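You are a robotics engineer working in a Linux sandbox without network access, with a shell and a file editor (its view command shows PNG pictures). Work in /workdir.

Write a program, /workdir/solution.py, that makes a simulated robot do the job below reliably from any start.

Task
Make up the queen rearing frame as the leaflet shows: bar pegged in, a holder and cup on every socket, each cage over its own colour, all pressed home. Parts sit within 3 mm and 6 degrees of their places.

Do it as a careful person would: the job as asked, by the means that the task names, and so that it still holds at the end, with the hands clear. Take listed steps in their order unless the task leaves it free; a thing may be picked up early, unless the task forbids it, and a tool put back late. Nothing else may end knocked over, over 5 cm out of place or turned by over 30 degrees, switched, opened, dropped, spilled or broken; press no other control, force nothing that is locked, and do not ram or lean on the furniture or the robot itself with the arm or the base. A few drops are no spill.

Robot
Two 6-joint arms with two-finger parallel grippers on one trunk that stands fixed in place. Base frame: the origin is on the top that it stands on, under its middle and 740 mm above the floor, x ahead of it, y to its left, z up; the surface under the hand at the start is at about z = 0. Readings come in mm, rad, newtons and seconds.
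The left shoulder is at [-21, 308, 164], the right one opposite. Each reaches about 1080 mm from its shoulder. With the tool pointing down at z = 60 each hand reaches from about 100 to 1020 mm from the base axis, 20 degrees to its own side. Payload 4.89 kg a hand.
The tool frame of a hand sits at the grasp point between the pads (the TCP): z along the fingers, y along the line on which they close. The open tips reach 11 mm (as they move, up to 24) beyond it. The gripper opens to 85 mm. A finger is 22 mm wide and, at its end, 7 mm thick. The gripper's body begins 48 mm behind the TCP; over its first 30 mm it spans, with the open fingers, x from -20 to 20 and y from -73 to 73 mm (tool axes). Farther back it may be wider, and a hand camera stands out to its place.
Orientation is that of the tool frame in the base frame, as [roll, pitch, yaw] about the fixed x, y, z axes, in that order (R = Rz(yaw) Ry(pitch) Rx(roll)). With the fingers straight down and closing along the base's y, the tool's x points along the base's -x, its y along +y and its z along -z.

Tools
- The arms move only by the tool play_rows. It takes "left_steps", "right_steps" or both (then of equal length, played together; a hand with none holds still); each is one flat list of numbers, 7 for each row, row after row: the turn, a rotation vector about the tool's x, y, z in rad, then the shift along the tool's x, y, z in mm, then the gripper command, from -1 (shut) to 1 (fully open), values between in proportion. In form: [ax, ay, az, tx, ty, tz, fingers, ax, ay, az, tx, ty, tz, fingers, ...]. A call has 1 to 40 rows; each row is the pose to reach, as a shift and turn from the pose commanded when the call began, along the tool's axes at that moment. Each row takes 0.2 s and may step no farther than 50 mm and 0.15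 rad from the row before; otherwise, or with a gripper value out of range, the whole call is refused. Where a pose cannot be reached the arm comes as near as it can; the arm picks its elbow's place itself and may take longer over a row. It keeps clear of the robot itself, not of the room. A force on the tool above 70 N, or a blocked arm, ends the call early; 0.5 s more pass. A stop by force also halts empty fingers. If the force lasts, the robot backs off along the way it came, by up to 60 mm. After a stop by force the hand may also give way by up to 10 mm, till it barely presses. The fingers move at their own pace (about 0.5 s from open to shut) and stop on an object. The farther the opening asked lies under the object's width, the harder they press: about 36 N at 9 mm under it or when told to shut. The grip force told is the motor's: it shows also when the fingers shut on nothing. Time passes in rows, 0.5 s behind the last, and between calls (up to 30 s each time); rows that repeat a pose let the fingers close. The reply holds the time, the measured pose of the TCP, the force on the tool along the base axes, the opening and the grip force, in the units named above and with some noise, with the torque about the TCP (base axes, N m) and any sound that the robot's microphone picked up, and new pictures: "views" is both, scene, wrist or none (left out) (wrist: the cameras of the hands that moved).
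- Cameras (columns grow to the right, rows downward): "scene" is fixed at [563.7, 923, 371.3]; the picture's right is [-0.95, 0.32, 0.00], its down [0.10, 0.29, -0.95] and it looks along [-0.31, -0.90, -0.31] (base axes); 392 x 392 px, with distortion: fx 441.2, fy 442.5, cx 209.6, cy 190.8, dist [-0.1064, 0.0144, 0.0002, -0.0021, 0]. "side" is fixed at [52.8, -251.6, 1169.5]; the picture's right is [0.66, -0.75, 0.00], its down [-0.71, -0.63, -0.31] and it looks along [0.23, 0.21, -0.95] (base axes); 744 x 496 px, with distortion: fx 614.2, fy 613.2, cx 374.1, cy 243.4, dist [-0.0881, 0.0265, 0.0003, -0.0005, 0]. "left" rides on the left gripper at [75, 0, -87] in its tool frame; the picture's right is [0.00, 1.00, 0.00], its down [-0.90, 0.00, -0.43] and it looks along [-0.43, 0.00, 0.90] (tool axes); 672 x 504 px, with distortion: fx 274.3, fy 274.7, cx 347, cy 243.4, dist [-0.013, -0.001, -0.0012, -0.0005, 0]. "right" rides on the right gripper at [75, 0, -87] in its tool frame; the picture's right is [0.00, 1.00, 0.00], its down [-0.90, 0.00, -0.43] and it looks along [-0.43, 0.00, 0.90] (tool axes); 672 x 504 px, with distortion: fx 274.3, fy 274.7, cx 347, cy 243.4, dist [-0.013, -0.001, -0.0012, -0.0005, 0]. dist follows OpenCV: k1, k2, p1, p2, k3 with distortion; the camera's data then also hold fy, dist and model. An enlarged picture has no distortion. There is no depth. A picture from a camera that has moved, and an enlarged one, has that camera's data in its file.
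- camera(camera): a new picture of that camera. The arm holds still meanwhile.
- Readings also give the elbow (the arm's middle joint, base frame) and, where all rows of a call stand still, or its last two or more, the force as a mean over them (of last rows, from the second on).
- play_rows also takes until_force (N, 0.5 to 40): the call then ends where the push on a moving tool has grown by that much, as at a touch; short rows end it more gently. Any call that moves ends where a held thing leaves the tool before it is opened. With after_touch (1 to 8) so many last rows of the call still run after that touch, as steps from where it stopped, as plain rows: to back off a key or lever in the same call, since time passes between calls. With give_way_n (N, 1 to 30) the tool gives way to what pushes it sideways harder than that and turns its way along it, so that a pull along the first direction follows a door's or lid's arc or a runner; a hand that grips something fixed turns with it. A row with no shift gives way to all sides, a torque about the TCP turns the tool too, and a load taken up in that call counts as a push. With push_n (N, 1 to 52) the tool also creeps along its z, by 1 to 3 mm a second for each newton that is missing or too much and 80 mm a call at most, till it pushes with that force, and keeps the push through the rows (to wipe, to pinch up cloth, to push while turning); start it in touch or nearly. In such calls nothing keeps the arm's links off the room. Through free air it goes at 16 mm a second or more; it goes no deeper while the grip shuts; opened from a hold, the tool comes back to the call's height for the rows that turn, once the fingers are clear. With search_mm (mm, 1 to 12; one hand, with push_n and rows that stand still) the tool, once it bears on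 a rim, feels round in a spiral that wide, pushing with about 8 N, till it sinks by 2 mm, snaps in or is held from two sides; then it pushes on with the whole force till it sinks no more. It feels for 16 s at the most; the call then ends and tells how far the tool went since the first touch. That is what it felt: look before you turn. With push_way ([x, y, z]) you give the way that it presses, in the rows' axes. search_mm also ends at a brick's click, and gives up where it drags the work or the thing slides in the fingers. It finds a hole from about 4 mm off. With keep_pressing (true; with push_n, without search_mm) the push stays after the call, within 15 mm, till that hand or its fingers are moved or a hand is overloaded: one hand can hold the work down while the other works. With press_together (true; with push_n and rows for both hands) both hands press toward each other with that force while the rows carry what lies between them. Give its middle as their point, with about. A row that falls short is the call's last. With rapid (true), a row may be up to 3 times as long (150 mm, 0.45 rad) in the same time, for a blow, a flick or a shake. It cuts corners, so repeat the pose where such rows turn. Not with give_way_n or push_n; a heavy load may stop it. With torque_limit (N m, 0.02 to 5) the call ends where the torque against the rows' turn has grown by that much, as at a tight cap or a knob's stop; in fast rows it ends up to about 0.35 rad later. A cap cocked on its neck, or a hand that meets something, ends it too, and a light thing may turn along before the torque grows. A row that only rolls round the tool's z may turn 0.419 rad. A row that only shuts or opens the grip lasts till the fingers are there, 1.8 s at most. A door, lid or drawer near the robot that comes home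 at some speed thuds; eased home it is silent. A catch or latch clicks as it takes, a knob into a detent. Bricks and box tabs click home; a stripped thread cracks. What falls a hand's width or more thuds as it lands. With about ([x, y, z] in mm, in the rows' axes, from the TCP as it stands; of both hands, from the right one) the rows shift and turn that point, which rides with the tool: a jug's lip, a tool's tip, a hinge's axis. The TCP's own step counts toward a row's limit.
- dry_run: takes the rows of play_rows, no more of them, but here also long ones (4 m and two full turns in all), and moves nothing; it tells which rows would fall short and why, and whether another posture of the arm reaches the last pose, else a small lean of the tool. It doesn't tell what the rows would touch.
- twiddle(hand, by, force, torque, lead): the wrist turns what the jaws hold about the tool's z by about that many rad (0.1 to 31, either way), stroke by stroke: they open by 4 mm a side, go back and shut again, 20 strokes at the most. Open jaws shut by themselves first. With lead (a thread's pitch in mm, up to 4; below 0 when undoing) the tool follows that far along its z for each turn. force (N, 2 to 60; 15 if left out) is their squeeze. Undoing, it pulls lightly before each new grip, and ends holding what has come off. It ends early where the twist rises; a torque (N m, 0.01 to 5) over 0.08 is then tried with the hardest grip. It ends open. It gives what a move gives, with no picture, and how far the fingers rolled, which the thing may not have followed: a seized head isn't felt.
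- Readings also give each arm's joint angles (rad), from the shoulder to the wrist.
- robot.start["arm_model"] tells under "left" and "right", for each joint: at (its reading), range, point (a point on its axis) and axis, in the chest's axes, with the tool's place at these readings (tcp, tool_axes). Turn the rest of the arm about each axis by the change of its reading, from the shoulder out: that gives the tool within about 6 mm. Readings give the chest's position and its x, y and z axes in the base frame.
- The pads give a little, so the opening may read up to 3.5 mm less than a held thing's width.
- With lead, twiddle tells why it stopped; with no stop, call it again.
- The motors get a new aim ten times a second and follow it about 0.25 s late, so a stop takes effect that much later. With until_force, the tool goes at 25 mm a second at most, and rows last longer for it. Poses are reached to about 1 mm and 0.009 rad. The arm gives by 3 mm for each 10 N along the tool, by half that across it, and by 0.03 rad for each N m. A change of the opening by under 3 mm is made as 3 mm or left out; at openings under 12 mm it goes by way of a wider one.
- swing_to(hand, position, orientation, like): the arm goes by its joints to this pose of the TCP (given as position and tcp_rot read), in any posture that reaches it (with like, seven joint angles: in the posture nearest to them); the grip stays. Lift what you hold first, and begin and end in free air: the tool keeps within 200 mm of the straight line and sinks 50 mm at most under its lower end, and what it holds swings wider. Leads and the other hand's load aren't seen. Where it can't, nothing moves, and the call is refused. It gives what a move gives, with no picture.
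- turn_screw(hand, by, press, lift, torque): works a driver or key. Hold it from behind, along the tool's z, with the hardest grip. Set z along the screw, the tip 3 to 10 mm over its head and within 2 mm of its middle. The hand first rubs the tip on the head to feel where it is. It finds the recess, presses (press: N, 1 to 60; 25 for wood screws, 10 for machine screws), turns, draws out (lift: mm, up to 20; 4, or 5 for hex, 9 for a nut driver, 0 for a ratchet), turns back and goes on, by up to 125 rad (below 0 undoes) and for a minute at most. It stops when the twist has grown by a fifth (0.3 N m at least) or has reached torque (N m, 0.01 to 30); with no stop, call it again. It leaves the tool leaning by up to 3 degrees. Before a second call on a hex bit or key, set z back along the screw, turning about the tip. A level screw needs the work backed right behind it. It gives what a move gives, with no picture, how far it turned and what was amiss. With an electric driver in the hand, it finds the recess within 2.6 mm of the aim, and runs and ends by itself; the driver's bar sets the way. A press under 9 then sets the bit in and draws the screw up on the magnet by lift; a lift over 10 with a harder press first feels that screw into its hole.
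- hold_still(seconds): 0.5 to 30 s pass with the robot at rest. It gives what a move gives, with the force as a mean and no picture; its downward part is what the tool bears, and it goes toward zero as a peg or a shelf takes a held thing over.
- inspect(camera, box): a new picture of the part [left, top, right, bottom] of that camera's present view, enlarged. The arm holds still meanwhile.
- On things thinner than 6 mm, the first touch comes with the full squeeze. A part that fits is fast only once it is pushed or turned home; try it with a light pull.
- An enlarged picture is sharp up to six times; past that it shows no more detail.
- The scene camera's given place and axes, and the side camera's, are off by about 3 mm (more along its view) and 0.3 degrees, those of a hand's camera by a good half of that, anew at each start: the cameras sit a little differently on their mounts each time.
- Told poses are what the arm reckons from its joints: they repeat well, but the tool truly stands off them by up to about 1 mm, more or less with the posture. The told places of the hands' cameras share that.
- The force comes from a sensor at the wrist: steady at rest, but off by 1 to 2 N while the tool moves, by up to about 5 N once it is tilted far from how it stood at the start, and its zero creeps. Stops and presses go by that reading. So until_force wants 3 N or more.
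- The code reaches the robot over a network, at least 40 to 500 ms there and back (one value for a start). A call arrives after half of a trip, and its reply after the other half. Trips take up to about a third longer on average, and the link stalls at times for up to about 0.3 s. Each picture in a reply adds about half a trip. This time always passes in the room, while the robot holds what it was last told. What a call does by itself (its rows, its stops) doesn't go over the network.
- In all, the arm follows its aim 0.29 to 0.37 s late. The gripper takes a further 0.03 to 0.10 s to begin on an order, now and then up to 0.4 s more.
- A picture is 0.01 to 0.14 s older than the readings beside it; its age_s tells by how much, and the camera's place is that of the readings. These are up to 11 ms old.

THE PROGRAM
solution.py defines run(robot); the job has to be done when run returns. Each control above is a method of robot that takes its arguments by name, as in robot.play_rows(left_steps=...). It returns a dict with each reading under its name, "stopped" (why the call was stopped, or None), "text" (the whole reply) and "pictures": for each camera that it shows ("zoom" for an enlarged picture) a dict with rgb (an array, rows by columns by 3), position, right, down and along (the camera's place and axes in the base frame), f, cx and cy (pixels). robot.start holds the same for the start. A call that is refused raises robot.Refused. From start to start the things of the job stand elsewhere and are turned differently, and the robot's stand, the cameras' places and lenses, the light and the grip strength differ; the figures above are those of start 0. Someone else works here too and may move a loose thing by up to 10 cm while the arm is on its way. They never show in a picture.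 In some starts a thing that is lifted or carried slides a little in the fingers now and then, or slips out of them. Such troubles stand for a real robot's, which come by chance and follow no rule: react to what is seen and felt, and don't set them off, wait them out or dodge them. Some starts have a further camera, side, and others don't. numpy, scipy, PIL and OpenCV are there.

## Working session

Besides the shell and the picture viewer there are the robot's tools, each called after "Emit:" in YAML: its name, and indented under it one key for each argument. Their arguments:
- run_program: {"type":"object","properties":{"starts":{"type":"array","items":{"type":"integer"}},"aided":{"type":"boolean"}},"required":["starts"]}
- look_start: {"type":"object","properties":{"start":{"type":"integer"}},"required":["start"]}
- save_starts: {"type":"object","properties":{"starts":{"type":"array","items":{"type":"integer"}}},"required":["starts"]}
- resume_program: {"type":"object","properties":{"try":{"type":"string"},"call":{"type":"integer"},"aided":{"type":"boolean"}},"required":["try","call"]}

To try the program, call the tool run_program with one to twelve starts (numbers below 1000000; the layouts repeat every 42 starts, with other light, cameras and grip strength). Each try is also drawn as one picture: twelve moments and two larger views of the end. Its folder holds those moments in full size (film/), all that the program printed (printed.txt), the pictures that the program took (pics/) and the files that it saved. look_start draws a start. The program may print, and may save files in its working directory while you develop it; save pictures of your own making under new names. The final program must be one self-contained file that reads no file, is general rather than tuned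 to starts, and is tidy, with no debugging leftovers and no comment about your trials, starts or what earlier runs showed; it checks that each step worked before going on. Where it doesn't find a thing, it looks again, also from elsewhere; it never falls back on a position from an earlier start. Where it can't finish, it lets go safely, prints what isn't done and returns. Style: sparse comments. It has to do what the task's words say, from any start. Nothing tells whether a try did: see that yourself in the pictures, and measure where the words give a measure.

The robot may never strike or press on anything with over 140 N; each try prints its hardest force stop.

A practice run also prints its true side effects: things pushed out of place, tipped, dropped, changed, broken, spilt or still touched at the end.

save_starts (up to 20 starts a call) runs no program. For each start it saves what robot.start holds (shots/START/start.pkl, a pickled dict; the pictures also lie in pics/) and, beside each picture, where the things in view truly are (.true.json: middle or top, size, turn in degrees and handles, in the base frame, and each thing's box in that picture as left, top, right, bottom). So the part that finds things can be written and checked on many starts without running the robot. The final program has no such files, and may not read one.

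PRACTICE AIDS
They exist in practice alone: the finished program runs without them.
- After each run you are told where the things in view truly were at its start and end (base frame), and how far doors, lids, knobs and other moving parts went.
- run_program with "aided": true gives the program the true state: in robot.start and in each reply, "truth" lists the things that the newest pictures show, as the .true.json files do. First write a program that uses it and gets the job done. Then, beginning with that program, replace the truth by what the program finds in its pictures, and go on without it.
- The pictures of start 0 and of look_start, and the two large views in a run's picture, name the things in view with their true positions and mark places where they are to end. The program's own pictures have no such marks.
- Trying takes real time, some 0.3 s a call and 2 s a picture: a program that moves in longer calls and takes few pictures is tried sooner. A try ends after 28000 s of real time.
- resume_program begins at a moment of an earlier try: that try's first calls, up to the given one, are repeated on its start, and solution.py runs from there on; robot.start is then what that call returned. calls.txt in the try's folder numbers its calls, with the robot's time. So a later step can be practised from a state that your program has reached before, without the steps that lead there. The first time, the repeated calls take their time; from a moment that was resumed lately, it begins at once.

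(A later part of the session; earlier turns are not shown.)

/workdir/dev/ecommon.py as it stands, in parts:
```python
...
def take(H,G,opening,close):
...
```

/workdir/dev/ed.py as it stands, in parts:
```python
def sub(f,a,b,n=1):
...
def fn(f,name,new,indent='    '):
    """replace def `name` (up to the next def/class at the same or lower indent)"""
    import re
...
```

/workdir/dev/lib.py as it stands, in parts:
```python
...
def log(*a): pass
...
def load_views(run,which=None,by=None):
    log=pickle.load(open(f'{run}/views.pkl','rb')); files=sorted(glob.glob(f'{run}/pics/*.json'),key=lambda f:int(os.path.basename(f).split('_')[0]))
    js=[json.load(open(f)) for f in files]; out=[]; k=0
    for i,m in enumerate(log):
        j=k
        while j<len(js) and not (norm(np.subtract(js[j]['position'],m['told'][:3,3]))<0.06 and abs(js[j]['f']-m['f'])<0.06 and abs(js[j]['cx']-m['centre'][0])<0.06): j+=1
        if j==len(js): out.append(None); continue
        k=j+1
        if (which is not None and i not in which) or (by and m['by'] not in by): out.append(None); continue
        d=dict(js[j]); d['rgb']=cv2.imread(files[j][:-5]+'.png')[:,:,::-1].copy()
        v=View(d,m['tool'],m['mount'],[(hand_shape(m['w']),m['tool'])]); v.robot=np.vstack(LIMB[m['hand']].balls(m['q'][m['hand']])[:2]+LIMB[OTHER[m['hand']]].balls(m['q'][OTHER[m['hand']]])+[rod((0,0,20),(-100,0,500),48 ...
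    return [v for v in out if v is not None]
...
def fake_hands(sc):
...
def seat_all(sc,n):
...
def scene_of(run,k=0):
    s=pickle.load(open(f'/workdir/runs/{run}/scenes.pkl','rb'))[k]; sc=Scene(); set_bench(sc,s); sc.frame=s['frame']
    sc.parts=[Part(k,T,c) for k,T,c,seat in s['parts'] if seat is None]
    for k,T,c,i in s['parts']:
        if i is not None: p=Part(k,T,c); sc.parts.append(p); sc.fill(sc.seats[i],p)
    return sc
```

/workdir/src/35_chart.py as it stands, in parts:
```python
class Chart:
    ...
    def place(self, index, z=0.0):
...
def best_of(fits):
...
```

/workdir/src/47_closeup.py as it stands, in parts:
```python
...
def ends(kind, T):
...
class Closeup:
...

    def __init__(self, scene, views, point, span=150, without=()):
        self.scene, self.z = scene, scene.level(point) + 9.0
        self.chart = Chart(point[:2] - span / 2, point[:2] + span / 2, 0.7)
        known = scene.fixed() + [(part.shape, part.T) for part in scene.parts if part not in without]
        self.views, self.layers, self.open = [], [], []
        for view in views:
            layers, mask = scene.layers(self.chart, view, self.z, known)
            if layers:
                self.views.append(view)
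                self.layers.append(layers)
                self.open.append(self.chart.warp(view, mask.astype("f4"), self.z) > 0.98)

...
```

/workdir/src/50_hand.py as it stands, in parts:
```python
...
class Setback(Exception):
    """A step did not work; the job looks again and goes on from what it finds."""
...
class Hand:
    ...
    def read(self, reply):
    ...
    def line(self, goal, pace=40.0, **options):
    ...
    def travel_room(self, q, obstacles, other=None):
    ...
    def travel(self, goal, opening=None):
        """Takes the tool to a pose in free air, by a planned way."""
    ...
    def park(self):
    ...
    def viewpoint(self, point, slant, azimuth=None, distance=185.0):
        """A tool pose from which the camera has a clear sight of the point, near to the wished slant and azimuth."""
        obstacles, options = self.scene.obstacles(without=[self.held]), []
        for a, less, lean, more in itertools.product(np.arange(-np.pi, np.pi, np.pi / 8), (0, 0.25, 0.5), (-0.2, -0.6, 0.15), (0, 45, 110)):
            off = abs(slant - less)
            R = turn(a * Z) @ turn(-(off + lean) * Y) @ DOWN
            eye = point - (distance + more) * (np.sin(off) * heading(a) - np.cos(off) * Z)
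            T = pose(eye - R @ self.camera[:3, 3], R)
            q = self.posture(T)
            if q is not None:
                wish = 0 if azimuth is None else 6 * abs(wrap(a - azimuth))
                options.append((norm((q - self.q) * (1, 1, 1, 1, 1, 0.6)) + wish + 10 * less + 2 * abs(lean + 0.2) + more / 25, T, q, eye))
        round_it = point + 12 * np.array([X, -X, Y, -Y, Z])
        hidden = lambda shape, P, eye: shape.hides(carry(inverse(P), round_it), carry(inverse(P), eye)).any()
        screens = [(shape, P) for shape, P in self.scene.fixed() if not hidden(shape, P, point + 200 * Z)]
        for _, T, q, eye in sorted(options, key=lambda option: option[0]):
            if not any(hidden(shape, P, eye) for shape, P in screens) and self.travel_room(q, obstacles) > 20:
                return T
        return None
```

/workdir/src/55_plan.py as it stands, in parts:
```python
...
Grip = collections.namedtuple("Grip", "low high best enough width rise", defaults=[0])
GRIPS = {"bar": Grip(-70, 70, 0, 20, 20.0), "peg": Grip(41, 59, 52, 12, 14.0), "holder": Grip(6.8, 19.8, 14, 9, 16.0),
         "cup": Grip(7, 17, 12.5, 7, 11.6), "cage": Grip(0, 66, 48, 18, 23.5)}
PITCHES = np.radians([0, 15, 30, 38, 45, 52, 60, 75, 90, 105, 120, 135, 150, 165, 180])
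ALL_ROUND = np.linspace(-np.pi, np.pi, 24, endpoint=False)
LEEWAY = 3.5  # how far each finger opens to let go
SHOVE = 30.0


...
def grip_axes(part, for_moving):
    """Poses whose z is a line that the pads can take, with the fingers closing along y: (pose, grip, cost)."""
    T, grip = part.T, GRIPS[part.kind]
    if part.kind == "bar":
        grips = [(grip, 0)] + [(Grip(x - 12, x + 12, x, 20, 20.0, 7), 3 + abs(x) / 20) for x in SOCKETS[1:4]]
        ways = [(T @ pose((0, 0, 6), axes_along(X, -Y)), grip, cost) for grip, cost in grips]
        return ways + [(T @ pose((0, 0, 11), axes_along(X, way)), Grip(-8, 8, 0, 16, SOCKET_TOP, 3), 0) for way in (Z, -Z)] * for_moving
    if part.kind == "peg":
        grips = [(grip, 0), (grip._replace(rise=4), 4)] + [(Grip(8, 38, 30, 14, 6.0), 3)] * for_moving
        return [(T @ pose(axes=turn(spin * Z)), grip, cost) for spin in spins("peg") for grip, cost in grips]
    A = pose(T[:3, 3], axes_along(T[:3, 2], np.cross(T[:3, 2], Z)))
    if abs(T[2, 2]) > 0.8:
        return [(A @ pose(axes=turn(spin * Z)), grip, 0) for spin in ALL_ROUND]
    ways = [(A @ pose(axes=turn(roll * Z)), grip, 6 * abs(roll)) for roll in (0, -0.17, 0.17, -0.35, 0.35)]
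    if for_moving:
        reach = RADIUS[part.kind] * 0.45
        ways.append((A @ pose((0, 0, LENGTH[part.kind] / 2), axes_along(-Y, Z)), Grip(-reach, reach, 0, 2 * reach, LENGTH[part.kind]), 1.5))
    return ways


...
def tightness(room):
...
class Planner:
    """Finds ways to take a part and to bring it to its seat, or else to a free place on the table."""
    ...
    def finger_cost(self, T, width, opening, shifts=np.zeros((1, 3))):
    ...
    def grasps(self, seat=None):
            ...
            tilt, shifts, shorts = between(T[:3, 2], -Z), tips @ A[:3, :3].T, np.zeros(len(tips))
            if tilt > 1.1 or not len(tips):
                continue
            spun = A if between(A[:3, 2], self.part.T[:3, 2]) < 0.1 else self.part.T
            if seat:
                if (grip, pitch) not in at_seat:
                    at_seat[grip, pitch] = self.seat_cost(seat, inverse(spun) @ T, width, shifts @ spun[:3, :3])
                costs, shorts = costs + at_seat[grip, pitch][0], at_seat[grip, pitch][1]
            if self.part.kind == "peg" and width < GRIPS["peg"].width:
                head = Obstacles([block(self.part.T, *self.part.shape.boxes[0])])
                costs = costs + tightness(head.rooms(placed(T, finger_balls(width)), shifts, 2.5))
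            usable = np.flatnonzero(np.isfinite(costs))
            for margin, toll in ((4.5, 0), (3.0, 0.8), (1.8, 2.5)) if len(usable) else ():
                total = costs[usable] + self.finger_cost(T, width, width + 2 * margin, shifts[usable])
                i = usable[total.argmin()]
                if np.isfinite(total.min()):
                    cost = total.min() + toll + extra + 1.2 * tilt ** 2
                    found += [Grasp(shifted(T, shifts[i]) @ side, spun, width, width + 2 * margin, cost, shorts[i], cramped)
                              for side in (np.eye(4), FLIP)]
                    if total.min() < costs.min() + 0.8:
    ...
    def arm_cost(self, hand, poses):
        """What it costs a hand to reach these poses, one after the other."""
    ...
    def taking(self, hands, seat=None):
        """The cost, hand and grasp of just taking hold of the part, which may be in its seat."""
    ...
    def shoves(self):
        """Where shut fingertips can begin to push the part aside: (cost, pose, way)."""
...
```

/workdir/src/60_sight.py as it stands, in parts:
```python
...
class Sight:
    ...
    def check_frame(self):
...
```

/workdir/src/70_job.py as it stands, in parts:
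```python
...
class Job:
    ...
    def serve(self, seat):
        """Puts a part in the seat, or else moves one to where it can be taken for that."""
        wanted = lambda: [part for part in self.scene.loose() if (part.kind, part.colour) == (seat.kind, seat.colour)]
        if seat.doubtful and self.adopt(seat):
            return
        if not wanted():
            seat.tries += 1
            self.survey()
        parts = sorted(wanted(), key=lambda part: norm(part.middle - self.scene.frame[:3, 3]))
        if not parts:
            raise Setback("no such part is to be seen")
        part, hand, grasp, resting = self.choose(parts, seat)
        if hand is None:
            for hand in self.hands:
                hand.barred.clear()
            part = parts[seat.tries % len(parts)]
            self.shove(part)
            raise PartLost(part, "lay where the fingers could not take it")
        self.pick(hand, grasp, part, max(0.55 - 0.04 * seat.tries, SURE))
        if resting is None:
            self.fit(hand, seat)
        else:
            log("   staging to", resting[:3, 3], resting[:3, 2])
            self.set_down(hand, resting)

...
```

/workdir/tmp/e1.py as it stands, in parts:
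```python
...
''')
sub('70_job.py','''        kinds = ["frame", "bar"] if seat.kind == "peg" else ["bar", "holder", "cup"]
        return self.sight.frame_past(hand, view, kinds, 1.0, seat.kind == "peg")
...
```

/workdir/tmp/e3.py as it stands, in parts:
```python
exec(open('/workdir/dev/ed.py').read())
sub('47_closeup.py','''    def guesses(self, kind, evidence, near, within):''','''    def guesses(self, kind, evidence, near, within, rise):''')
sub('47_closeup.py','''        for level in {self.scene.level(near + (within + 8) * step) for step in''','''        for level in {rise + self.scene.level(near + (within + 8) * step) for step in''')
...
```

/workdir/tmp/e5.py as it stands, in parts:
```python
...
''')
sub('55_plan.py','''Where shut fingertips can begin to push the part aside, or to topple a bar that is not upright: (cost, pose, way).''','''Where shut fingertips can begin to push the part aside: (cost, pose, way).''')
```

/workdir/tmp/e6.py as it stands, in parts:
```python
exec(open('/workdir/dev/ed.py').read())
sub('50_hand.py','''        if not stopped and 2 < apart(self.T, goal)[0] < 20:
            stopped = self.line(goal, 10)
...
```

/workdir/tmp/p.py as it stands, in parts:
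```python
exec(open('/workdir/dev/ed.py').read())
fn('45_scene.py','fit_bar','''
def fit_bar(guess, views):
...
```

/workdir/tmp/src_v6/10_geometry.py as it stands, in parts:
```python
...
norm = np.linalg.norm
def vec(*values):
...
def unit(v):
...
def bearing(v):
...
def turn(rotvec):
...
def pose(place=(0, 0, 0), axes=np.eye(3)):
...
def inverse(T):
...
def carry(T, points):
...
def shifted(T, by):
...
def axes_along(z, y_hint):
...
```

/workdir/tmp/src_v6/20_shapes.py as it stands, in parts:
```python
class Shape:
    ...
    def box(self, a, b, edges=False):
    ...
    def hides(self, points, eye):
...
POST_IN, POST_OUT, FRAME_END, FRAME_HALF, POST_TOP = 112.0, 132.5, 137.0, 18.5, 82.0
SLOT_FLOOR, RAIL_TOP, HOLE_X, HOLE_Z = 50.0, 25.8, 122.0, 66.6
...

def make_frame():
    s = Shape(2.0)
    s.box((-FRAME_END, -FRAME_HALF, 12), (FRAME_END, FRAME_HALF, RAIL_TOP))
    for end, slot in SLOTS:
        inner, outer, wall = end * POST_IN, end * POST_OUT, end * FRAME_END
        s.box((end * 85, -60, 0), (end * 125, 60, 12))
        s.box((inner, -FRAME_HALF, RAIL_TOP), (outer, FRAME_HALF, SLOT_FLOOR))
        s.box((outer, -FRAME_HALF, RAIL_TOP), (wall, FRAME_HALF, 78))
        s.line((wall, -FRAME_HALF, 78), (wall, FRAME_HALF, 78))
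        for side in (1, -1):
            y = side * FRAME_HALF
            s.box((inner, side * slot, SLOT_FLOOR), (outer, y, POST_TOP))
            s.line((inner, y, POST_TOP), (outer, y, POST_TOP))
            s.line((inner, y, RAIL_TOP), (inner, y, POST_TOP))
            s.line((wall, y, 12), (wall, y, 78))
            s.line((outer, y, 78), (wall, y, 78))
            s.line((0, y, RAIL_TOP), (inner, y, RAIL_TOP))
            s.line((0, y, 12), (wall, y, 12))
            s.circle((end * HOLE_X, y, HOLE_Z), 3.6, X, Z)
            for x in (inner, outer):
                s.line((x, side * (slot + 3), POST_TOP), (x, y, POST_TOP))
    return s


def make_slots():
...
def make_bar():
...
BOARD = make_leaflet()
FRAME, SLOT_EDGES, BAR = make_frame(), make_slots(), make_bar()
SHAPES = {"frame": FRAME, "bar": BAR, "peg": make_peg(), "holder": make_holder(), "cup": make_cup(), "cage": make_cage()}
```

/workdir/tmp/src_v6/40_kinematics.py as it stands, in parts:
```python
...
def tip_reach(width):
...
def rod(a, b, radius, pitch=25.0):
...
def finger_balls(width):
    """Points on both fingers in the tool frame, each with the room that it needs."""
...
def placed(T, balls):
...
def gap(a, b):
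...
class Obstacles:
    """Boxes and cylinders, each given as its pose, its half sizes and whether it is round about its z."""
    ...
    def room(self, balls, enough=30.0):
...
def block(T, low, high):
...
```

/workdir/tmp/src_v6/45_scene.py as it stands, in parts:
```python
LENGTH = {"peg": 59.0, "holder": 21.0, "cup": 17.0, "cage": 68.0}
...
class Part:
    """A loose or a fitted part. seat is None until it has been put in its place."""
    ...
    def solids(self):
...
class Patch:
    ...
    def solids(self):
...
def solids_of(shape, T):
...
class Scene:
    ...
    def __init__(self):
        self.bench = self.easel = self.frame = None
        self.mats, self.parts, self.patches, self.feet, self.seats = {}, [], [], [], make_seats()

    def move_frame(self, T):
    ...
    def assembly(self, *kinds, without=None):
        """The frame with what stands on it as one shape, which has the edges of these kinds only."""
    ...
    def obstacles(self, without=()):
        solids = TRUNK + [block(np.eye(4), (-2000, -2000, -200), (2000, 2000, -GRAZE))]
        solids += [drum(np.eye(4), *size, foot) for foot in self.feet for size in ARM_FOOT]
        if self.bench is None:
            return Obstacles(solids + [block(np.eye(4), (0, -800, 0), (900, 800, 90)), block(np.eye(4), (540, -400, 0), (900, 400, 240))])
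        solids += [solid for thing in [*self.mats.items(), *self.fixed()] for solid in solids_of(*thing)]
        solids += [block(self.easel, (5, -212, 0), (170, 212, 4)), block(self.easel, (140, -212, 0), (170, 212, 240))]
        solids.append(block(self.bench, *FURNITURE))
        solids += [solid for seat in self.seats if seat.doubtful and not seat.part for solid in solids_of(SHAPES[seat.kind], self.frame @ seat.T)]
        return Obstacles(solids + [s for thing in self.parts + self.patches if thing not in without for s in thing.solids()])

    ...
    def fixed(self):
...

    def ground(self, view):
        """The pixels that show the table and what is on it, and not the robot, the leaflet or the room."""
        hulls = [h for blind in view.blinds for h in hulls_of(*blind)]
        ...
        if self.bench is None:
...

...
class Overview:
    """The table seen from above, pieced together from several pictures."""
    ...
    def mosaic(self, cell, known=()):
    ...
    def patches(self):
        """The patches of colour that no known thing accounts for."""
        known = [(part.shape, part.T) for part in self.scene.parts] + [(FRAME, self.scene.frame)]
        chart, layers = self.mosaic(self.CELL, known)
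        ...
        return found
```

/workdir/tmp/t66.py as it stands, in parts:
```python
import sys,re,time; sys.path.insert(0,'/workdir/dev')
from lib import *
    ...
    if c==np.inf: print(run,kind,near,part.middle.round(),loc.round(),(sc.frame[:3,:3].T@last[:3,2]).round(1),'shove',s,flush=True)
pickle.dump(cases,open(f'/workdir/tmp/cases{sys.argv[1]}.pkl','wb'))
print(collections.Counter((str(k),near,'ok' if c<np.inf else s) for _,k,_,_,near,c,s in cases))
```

```bash
cd /workdir && cat > src/57_shove.py <<'E'
Shove = collections.namedtuple("Shove", "hand T by of_frame")
SHOVE, RUN_UP, FRAME_LEASH = 30.0, 3.0, 42.0
FRAME_BALLS = np.vstack([rod((x, -54, 7), (x, 54, 7), 6, 5) for x in (-119, -105, -91, 91, 105, 119)] +
                        [rod((-131, y, 19), (131, y, 19), 6, 5) for y in (-12.5, 12.5)])


class Shover:
    """Finds a push with the shut fingertips, on a part or on the frame, that frees a part which the fingers cannot take."""

    def __init__(self, scene, hands, attempt):
        self.scene, self.hands, self.attempt, self.chance = scene, hands, attempt, np.random.default_rng(attempt)

    def imagine(self, part, by, of_frame):
        """A planner for the part as things would stand after a shove."""
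        scene = copy.copy(self.scene)
        moved = {p: Part(p.kind, shifted(p.T, by * (bool(p.seat) if of_frame else p is part))) for p in scene.parts}
        scene.frame, scene.parts = shifted(scene.frame, by * of_frame), list(moved.values())
        return Planner(scene, moved.get(part))

    def hand_for(self, planner, T, by):
        """A hand that has room to come down to a pose and to push on from there."""
        path = np.vstack([np.outer(np.linspace(0, 1, 7), by), np.outer((-15, -30, -50), T[:3, 2])])
        if planner.finger_cost(T, 0, 0, path).max() == np.inf:
            return None
        return next((hand for hand in self.hands if planner.arm_cost(hand, [T, shifted(T, by), shifted(T, path[-1])]) < np.inf), None)

    def on_part(self, part):
        """Shoves on the part, along its freest ways, with the fingers as squarely behind it as there is room for."""
        planner, own = Planner(self.scene, part), Obstacles(part.solids())
        balls, low = placed(part.T, part.balls()) + (0, 0, 2, -2), carry(part.T, np.vstack(part.shape.hulls))[:, 2].min()
        rooms = lambda way: planner.obstacles.rooms(balls, np.outer(np.linspace(5, SHOVE, 6), way), 4)
        ways = map(heading, bearing(part.T[:3, 0]) + ALL_ROUND[6::12] if part.kind == "bar" else ALL_ROUND)
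        for way in sorted(ways, key=lambda way: -rooms(way).sum()):
            reach = RUN_UP + 5 * np.argmin(np.r_[rooms(way) > -1, False])
            for wild in np.linspace(0, 2, 120).clip(0, 1) if reach > 10 else ():
                spin, aside, rise, *lean = self.chance.uniform(-1, 1, 5) * wild
                R = turn(0.5 * vec(*lean, 0)) @ axes_along(-Z, turn((spin + self.chance.integers(4)) * np.pi / 2 * Z) @ way)
                T = pose(part.middle + 14 * aside * np.cross(way, Z), R) @ pose(-tip_reach(0) * Z)
                T = shifted(T, (low + 1.5 + 7 * abs(rise) - placed(T, finger_balls(0))[:, 2].min()) * Z)
                backs = np.outer(np.arange(0, 60, 2), -way)
                gaps = own.rooms(placed(T, finger_balls(0)), backs, RUN_UP)
                T = shifted(T, backs[np.argmax(gaps > RUN_UP - 1)])
                if gaps.min() < -2.5 and (hand := self.hand_for(planner, T, reach * way)):
                    yield Shove(hand, T, reach * way, False)
                    break

    def on_frame(self):
        """Shoves on the middle of the frame's sides and ends. In all, they leave it within FRAME_LEASH of its place."""
        scene, steps = self.scene, np.arange(0, 2 * FRAME_LEASH + 7, 3)
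        others = scene.obstacles(without=[FRAME] + [part for part in scene.parts if part.seat])
        for axis, half in (Y, FRAME_HALF), (-Y, FRAME_HALF), (X, FRAME_END), (-X, FRAME_END):
            way = scene.frame[:3, :3] @ axis
            rooms = others.rooms(placed(scene.frame, FRAME_BALLS), np.outer(steps, way), 1)
            free = (rooms > rooms[0] - 0.7) & (norm(scene.frame_shoved + np.outer(steps, way), axis=1) < FRAME_LEASH + 4)
            reach = steps[np.argmin(free)] - 6
            for aside, side in itertools.product((0, 25, -25) if half == FRAME_HALF else [0], (1, -1)) if reach > 10 else ():
                edge = carry(scene.frame, 15 * Z - (half + RUN_UP) * axis + aside * X)
                T = pose(edge, axes_along(0.3 * way - Z, side * np.cross(way, Z))) @ pose((-11 * side, 0, -tip_reach(0)))
                by = (reach + RUN_UP) * way
                if self.hand_for(Planner(scene, None), T, 0 * way) and (hand := self.hand_for(self.imagine(None, by, True), T, by)):
                    yield Shove(hand, T, by, True)
                    break

    def freeing(self, part):
        """A shove after which the part can be taken, or else one that gives it more room; None if there is none."""
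        found = []
        for shove in itertools.chain(*[self.on_part(part), self.on_frame()][::1 if self.attempt % 2 else -1]):
            after = self.imagine(part, shove.by - RUN_UP * unit(shove.by), shove.of_frame)
            if after.taking(self.hands)[0] < np.inf:
                return shove
            found.append((shove, after.obstacles.room(np.array([[*after.part.middle + 25 * Z, 0]])) - 5 * shove.of_frame))
        return best_of(found)[0] if found else None
E
cat > tmp/e7.py <<'E'
exec(open('/workdir/dev/ed.py').read())
fn('55_plan.py','shoves',''); fn('55_plan.py','shoving','')
sub('55_plan.py','SHOVE = 30.0\n','')
sub('55_plan.py','''        ways.append((A @ pose((0, 0, LENGTH[part.kind] / 2), axes_along(-Y, Z)), Grip(-reach, reach, 0, 2 * reach, LENGTH[part.kind]), 1.5))
''','''        ways.append((A @ pose((0, 0, LENGTH[part.kind] / 2), axes_along(-Y, Z)), Grip(-reach, reach, 0, 2 * reach, LENGTH[part.kind]), 1.5))
        ways += [(A, STEMS[part.kind], 5)] if part.kind in STEMS else []
''')
sub('55_plan.py','''[(Grip(8, 38, 30, 14, 6.0), 3)]''','''[(STEMS["peg"], 3)]''')
sub('55_plan.py','''PITCHES =''','''STEMS = {"peg": Grip(8, 38, 30, 14, 6.0), "holder": Grip(1, 6.8, 4, 5, 10.0), "cup": Grip(1, 7, 4, 5, 8.0)}
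PITCHES =''')
sub('55_plan.py','''            if self.part.kind == "peg" and width < GRIPS["peg"].width:
                head = Obstacles([block(self.part.T, *self.part.shape.boxes[0])])
                costs = costs + tightness(head.rooms(placed(T, finger_balls(width)), shifts, 2.5))
''','''            if grip in STEMS.values():
                head = Obstacles([max(self.part.solids(), key=lambda solid: solid[1][0])])
                costs = costs + tightness(head.rooms(placed(T, finger_balls(width)), shifts, 2.5))
''')
sub('45_scene.py','''for thing in [*self.mats.items(), *self.fixed()] for solid in solids_of(*thing)]''','''for shape, T in [*self.mats.items(), *self.fixed()] if shape not in without for solid in solids_of(shape, T)]''')
sub('45_scene.py','''        self.bench = self.easel = self.frame = None
''','''        self.bench = self.easel = self.frame = None
        self.frame_shoved = np.zeros(3)
''')
fn('70_job.py','shove','''    def shove(self, hand, T, by, of_frame):
        log("   SHOVE", hand.name, T[:3, 3], T[:3, 2], by, of_frame)
        way, up, gone = unit(by), -T[:3, 2], 0
        hand.other.park()
        hand.travel(shifted(T, 50 * up), 0)
        if not hand.line(T, 8, until_force=5):
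            hand.line(shifted(T, by), 3, until_force=12 if of_frame else 5)
            gone = max((hand.T - T)[:3, 3] @ way - RUN_UP, 0)
        hand.line(shifted(hand.T, 50 * up - 2 * way), 12)
        if of_frame:
            self.scene.move_frame(shifted(self.scene.frame, gone * way))
            self.scene.frame_shoved += gone * way
        self.sight.check_frame()
''')
sub('70_job.py','''        if not parts:
            raise Setback("no such part is to be seen")
''','''        shover = Shover(self.scene, self.hands, seat.tries)
        if not parts:
            if seat.kind == "cup" and seat.tries > 2 and (shove := next(shover.on_frame(), None)):
                self.shove(*shove)  # a cup can roll out of sight under the rail
            raise Setback("no such part is to be seen")
''')
sub('70_job.py','''            self.shove(part)
''','''            if shove := shover.freeing(part):
                self.shove(*shove)
''')
sub('50_hand.py','''        screens = [(shape, P) for shape, P in self.scene.fixed() if not hidden(shape, P, point + 200 * Z)]
        for _, T, q, eye in sorted(options, key=lambda option: option[0]):
            if not any(hidden(shape, P, eye) for shape, P in screens) and self.travel_room(q, obstacles) > 20:
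                return T
''','''        screens = [(shape, P) for shape, P in self.scene.fixed() if not hidden(shape, P, point + 200 * Z)]
        for _, T, q, eye in sorted(options, key=lambda option: option[0]):
            if not any(hidden(shape, P, eye) for shape, P in screens) and self.travel_room(q, obstacles) > 20:
                return T
''')
E
python3 tmp/e7.py; cat > tmp/t67.py <<'E'
import sys,re,time; sys.path.insert(0,'/workdir/dev')
from lib import *
res=[]
for run,kind,n,T,near,c,s in pickle.load(open(f'/workdir/tmp/cases{sys.argv[1]}.pkl','rb')):
    if c<np.inf: continue
    sc=scene_of(run); H=fake_hands(sc); order=['bar','peg','holder','cup','cage']; kind=str(kind)
    sc.parts=[p for p in sc.parts if order.index(p.kind)>order.index(kind)]; seat_all(sc,n)
    part=Part(kind,T); sc.parts.append(part); t=time.time()
    c,h,g=Planner(sc,part).taking(H); r='stem' 
    if c==np.inf:
        S=Shover(sc,H,1); sh=S.freeing(part); r='NONE'
        if sh:
            ok=S.imagine(part,sh.by-3*unit(sh.by),sh.of_frame).taking(H)[0]<np.inf
            r=('frame' if sh.of_frame else 'part')+('' if ok else '?')
    res.append(r)
    print(run,kind,near,carry(inverse(sc.frame),part.middle).round(),r,round(c,1),'' if r in('stem','NONE') else (sc.frame[:3,:3].T@sh.by).round(),round(time.time()-t),flush=True)
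print(collections.Counter(res))
E
(timeout 560 python3 tmp/t67.py 1 > tmp/o1.txt 2>&1 & timeout 560 python3 tmp/t67.py 2 > tmp/o2.txt 2>&1; wait); cat tmp/o1.txt tmp/o2.txt | sort -k2,3 | cut -c1-300
```

```text
Counter({'frame': 13, 'part': 9, 'frame?': 6, 'stem': 5, 'part?': 1})
Counter({'frame': 14, 'part': 14, 'frame?': 8, 'stem': 4, 'part?': 2})
048_start42 cup frame [-75.  54.   6.] part inf [ 29. -15.   0.] 7
048_start42 cup frame [-76.   9.   6.] frame? inf [ 0. 45.  0.] 10
048_start42 cup frame [-77.   6.   6.] frame? inf [ 0. 45.  0.] 9
048_start42 cup frame [78.  6.  6.] frame? inf [ 0. 45.  0.] 9
048_start44 cup frame [-75. -38.   6.] frame inf [ 0. 45.  0.] 15
048_start44 cup frame [-77. -57.   6.] stem 10.9  1
048_start48 cup frame [75. 35.  6.] frame inf [ -0. -45.   0.] 15
048_start48 cup frame [76.  9.  6.] frame? inf [ -0. -45.   0.] 10
048_start48 cup frame [78. 29.  6.] frame inf [ -0. -45.   0.] 13
048_start50 cup frame [78. -6.  6.] frame? inf [-0. 45.  0.] 10
048_start71 cup frame [129. -65.   6.] part inf [-23. -23.   0.] 7
048_start74 cup frame [-78. -61.   6.] stem 10.9  1
048_start77 cup frame [76.  0.  6.] frame? inf [ -0. -45.   0.] 10
048_start79 cup frame [ 75. -28.   6.] frame inf [ 0. 45.  0.] 15
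048_start79 cup frame [78.  9.  6.] frame? inf [ -0. -45.   0.] 11
049_start104 cup frame [135.  29.   6.] frame inf [ -0. -45.   0.] 13
049_start104 cup frame [73. 47.  6.] frame inf [ -0. -45.   0.] 20
049_start124 cup frame [ 78. -23.   6.] frame inf [ 0. 45.  0.] 12
049_start124 cup frame [ 78. -47.   6.] part inf [  3. -18.   0.] 11
049_start124 cup frame [-76. -32.   6.] frame inf [ 0. 45.  0.] 12
049_start85 cup frame [-76. -43.   6.] frame inf [ 0. 45.  0.] 14
049_start88 cup frame [-78.  37.   6.] frame inf [  0. -45.   0.] 14
049_start91 cup frame [127.  66.   6.] frame inf [  0. -45.   0.] 14
049_start93 cup frame [-78.  -7.   6.] frame? inf [ 0. 45.  0.] 10
049_start93 cup frame [-78. -30.   6.] frame inf [ 0. 45.  0.] 10
049_start93 cup frame [73. 15.  6.] frame inf [ -0. -45.   0.] 13
049_start94 cup frame [-78.   5.   6.] frame? inf [  0. -45.   0.] 9
049_start95 cup frame [ 75. -29.   6.] frame inf [ 0. 45.  0.] 14
049_start95 cup frame [-74.  37.   6.] frame inf [ -0. -45.   0.] 15
049_start95 cup frame [-74.  39.   6.] frame inf [ -0. -45.   0.] 15
049_start97 cup frame [ 79. -26.   6.] frame inf [-0. 45.  0.] 13
049_start97 cup frame [-76. -43.   6.] frame inf [-0. 45.  0.] 16
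049_start97 cup frame [-76. -49.   6.] part inf [ -3. -13.   0.] 12
049_start97 cup frame [78. 23.  6.] frame inf [  0. -45.   0.] 11
049_start98 cup frame [ 78. -39.   6.] frame inf [-0. 45.  0.] 14
049_start99 cup frame [-75. -21.   6.] frame inf [ 0. 45.  0.] 10
049_start99 cup frame [76. 49.  6.] frame inf [ -0. -45.   0.] 16
049_start99 cup frame [78. -6.  6.] frame? inf [ 0. 45.  0.] 9
048_start42 cup other [156. -29.   6.] frame? inf [ 0. 45.  0.] 9
048_start42 cup other [181.  42.  14.] part inf [ 29. -15.   0.] 4
048_start44 cup other [ -17. -184.    6.] stem 11.2  1
048_start45 cup other [-106.  233.   14.] part inf [ 4. 33.  0.] 7
048_start45 cup other [-152.  197.   14.] stem 10.8  1
048_start50 cup other [  91. -132.    6.] part inf [31. 11.  0.] 3
048_start54 cup other [-62. 288.  14.] frame? inf [ 0. 45.  0.] 11
048_start75 cup other [186. 103.  14.] part inf [-1. 33.  0.] 8
048_start75 cup other [252.  73.  14.] part? inf [  9. -32.   0.] 17
048_start75 cup other [274.  50.  14.] part inf [-29.  16.   0.] 8
048_start77 cup other [-132.  132.    6.] stem 12.7  1
048_start77 cup other [-135.   91.    6.] part inf [-32.   6.   0.] 7
049_start104 cup other [221.  -3.  14.] stem 13.5  1
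049_start104 cup other [260.  15.  14.] part inf [-33.   1.   0.] 7
049_start85 cup other [-167.  144.    6.] part inf [-24.  22.   0.] 6
049_start88 cup other [-12. 136.  14.] part inf [-31. -11.   0.] 10
049_start91 cup other [183.  52.  14.] part? inf [13.  3.  0.] 14
049_start94 cup other [-25. 181.   6.] stem 14.6  1
049_start95 cup other [149. -27.   6.] frame inf [ 0. 45.  0.] 12
049_start98 cup other [-217.   -7.   14.] part inf [ 10. -31.   0.] 6
048_start48 holder frame [-115.  -72.    8.] stem 10.8  1
048_start48 holder frame [-133.  -38.    8.] frame inf [ 0. 45.  0.] 13
048_start50 holder frame [-115.   71.    8.] part inf [-30.  14.   0.] 14
048_start74 holder frame [ -9. -30.   8.] stem 19.6  1
048_start75 holder frame [-72. -32.   8.] frame inf [ 0. 45.  0.] 10
048_start79 holder frame [-66. -28.   8.] frame inf [ 0. 45.  0.] 14
049_start104 holder frame [ -6. -29.   8.] part inf [32. -9.  0.] 12
049_start104 holder frame [-48. -29.   8.] part inf [32. -9.  0.] 12
049_start85 holder frame [ 76. -52.   8.] part inf [-24.  22.   0.] 13
049_start85 holder frame [-10. -29.   8.] part inf [-32. -10.   0.] 12
049_start95 holder frame [-62. -29.   8.] frame inf [ 0. 45.  0.] 17
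049_start98 holder frame [-54. -30.   8.] part inf [32. -7.  0.] 11
049_start99 holder frame [-13.  30.   8.] part inf [-31.  12.   0.] 14
048_start50 holder other [-57. 392.   8.] frame? inf [-0. 45.  0.] 10
049_start88 holder other [ 243. -366.    8.] frame? inf [-0. 27.  0.] 10
048_start45 peg frame [ 31. -33.   7.] part inf [-26. -20.   0.] 9
049_start85 peg frame [-43. -36.   7.] part inf [ 29. -15.   0.] 9
049_start88 peg frame [  5. -27.   7.] part? inf [ 19. -27.   0.] 17
```

```bash
cd /workdir && cat > tmp/e8.py <<'E'
exec(open('/workdir/dev/ed.py').read())
sub('57_shove.py','''        found = []
        for shove in itertools.chain(*[self.on_part(part), self.on_frame()][::1 if self.attempt % 2 else -1]):
''','''        found, shoves = [], [self.on_part(part)]
        if gap(placed(self.scene.frame, FRAME_BALLS), placed(part.T, part.balls())) < 25:
            shoves.insert(self.attempt % 2, self.on_frame())
        for shove in itertools.chain(*shoves):
''')
sub('50_hand.py','''        for _, T, q, eye in sorted(options, key=lambda option: option[0]):
''','''        assembly, back = self.scene.assembly(), inverse(self.scene.frame)
        covered = lambda eye: point[2] < RAIL_TOP and assembly.hides(carry(back, [point]), carry(back, eye))[0]
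        for _, T, q, eye in sorted(options, key=lambda option: option[0] + 20 * covered(option[3])):
''')
sub('20_shapes.py','''def make_frame():''','''def make_frame(feet=True):''')
sub('20_shapes.py','''        s.box((end * 85, -60, 0), (end * 125, 60, 12))
''','''        if feet:
            s.box((end * 85, -60, 0), (end * 125, 60, 12))
''')
sub('20_shapes.py','''FRAME, SLOT_EDGES, BAR = make_frame(), make_slots(), make_bar()''','''FRAME, WOODWORK, SLOT_EDGES, BAR = make_frame(), make_frame(feet=False), make_slots(), make_bar()''')
sub('45_scene.py','''for part in self.scene.parts] + [(FRAME, self.scene.frame)]''','''for part in self.scene.parts] + [(WOODWORK, self.scene.frame)]''')
sub('47_closeup.py','''    def __init__(self, scene, views, point, span=150, without=()):''','''    def __init__(self, scene, views, point, span=150):''')
sub('47_closeup.py','''        known = scene.fixed() + [(part.shape, part.T) for part in scene.parts if part not in without]
''','')
sub('47_closeup.py','self.z, known)','self.z, scene.known())')
sub('45_scene.py','''        known = [(part.shape, part.T) for part in self.scene.parts] + [(WOODWORK, self.scene.frame)]
        chart, layers = self.mosaic(self.CELL, known)''','''        chart, layers = self.mosaic(self.CELL, self.scene.known())''')
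sub('45_scene.py','''    def ground(self, view):''','''    def known(self):
        """The things that would otherwise pass for new parts."""
        return [(part.shape, part.T) for part in self.parts] + [(WOODWORK, self.frame)]

    def ground(self, view):''')
E
python3 tmp/e8.py; cat > tmp/t68.py <<'E'
import sys,time; sys.path.insert(0,'/workdir/dev')
from lib import *
for run in sorted(glob.glob('/workdir/runs/'+sys.argv[1])):
    M=pickle.load(open(run+'/views.pkl','rb')); name=run.split('/')[-1]
    n=next(i for i,m in enumerate(M) if m['by']!='sweep')
    V=load_views(run,range(n)); sc=scene_of(name)
    for v in V: v.robot=np.vstack([v.robot]+[rod((60,y,0),(60,y,140),66) for y in(420,-420)])
    P=Overview(sc,V).patches()
    print(name,[(p.tint,carry(inverse(sc.frame),p.middle)[:2].round(),len(p.points)) for p in P if (np.abs(carry(inverse(sc.frame),p.middle)[:2])<(140,70)).all()],flush=True)
E
(python3 tmp/t68.py '048*' > tmp/o1.txt & python3 tmp/t68.py '049*' > tmp/o2.txt; wait); cat tmp/o1.txt tmp/o2.txt;  dev/l.sh 049 104 1090 1260 'push|grip' | cut -c1-250
```

```text
048_start42 []
048_start44 []
048_start45 [('orange', array([114., -27.]), 19), ('orange', array([-112.,  -28.]), 84)]
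048_start48 []
048_start50 []
048_start54 []
048_start71 []
048_start74 []
048_start75 [('orange', array([109.,  55.]), 467), ('orange', array([-134.,   46.]), 326), ('white', array([-12.,  50.]), 3821)]
048_start77 []
048_start79 [('orange', array([115.,  27.]), 34), ('orange', array([-102.,   26.]), 62), ('orange', array([-125.,   28.]), 31)]
049_start104 []
049_start124 []
049_start85 []
049_start88 []
049_start89 []
049_start91 []
049_start93 []
049_start94 []
049_start95 []
049_start97 []
049_start98 []
049_start99 []
1090 PRESS holder 0.20 9.60 snap
1092 SEAT the holder on yellow 1 MB 265 cpu 131
1092 direct inf
1092 direct 21.72
1092 staging 8.33
1092 pick holder [259.9 356.9 16.2] [-0.1 1. 0. ] left tool [-0.2 0.2 -1. ] hold [ 1. -0. 0.3] [-14. 0. 17.1] open 9.00 short 0.00
1105 follow [-1.9 -0.4 0.1] 0.40 0.78 v143
1112 follow [0.1 0.3 0.1] 0.00 0.80 v144
1115 stopped: stopped in row 7 (left hand): the force on the tool changed by as much [262.9 355.4 43.8] [-0.7 -0.9 1.7]
1115 short [261.6 355.6 36.3] [262.9 355.4 43.8] [-0. -0.3 2.7 2.2 1.8 -1.5] [-0.7 -0.9 1.7]
1115 SETBACK the left hand met something
1118 SEAT the holder on yellow 2 MB 265 cpu 139
1118 direct inf
1118 direct 21.72
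1118 staging 8.65
1118 pick holder [258. 356.7 16.4] [-0.1 1. -0. ] left tool [-0.2 0.2 -1. ] hold [-1. -0. 0.3] [12.3 0. 16.5] open 9.00 short 0.00
1133 follow [ 0.3 -0.1 0.1] 0.20 0.92 v145
1140 follow [-0.2 -0.2 -0.2] 0.10 0.88 v146
1142 stopped: stopped in row 6 (left hand): the force on the tool changed by as much [263.8 354.4 43.7] [-1.3 0.3 1.7]
1142 short [261.6 353.8 35.2] [263.8 354.4 43.7] [-0. -0.3 2.7 2.2 1.8 1.6] [-1.3 0.3 1.7]
1142 SETBACK the left hand met something
1146 SEAT the holder on yellow 3 MB 265 cpu 147
1146 direct inf
1146 direct 21.72
1146 staging 8.67
1146 pick holder [258.2 356.4 16.3] [-0.1 1. 0. ] left tool [-0.2 -0. -1. ] hold [ 1. -0. -0.] [-18.3 0. 19.9] open 9.00 short 0.00
1161 follow [-0.2 0.1 0.1] 0.20 0.79 v147
1167 follow [0.3 0.2 0.1] 0.10 0.79 v148
1170 stopped: stopped in row 8 (left hand): the force on the tool changed by as much [261.7 364.5 41.8] [-0.6 -0.4 1.5]
1170 short [260.9 364.9 36.1] [261.7 364.5 41.8] [-0.4 -0.5 2.7 2.1 1.6 -1.9] [-0.6 -0.4 1.5]
1170 SETBACK the left hand met something
1173 SEAT the holder on yellow 4 MB 265 cpu 155
1173 direct inf
1173 direct 21.72
1173 staging 8.73
1173 pick holder [258.2 356.8 16.4] [-0.1 1. -0. ] left tool [-0.2 -0. -1. ] hold [-1. -0. -0.] [18.3 -0. 19.9] open 9.00 short 0.00
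1189 follow [-0. -0.2 0. ] 0.30 0.92 v149
1195 follow [-0.1 0.2 -0.1] 0.00 0.89 v150
1198 stopped: stopped in row 8 (left hand): the force on the tool changed by as much [262.5 364.7 41.9] [-0.9 -0.8 0.7]
1198 short [260.8 364.8 36. ] [262.5 364.7 41.9] [-0.4 -0.5 2.7 2.1 1.6 1.3] [-0.9 -0.8 0.7]
1198 SETBACK the left hand met something
1201 SEAT the holder on yellow 5 MB 265 cpu 162
1201 direct inf
1201 direct 21.72
1201 staging 8.90
1201 pick holder [258.1 356.8 16.3] [-0.1 1. 0. ] left tool [-0.3 -0. -1. ] hold [-0. 1. -0.] [ -0.8 -10.5 19.4] open 9.00 short 0.00
1215 follow [ 0. -0.3 0.1] 0.10 0.96 v151
1221 follow [-0.3 0. -0. ] 0.00 0.97 v152
1230 grip [ 0.2 -0. -0.3] 20.80 [-0.7 -0.7 0.3]
1232 staging to [477.8 548.7 35.4] [ 0. -0. -1.]
1243 push 12.00 [0. 0. 0.] 20.80 SNAP
1245 push 9.70 [-0.1 -0.2 0.1] 20.80 SNAP
1247 push 7.50 [-0.2 0. -0.2] 20.80 SNAP
1249 push 5.50 [ 0.2 0.1 -0.3] 20.80 SNAP
1250 push 3.80 [-0.1 0.2 0.4] 20.80 SNAP
1252 push 1.90 [0.3 0.4 1.1] 20.80 SNAP
1254 push 1.90 [-0.2 0.1 3.6] 20.80 SNAP
```

```bash
cd /workdir; ls; wc -l src/*.py; cat build.sh
```

```text
build.sh
dev
pics
runs
shots
solution.py
src
start0
tmp
    95 src/10_geometry.py
   238 src/20_shapes.py
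   144 src/30_vision.py
   109 src/35_chart.py
   156 src/40_kinematics.py
   275 src/45_scene.py
    91 src/47_closeup.py
   264 src/50_hand.py
   242 src/55_plan.py
    74 src/57_shove.py
   233 src/60_sight.py
   420 src/70_job.py
  2341 total
#!/bin/bash
# build.sh dev|final
cd /workdir
python3 - "$@" <<'PY'
import glob,re,sys
s="\n\n\n".join(open(f).read().strip("\n") for f in sorted(glob.glob('src/*.py')))+"\n"
if sys.argv[1]=='dev': s+=open('dev/log.py').read()+"".join(open(f).read() for f in sys.argv[2:])
else:
    s="".join(l for l in s.splitlines(True) if not re.match(r'\s*(log|keep)\(',l))
open('solution.py','w').write(s); compile(s,'solution.py','exec')
PY
```

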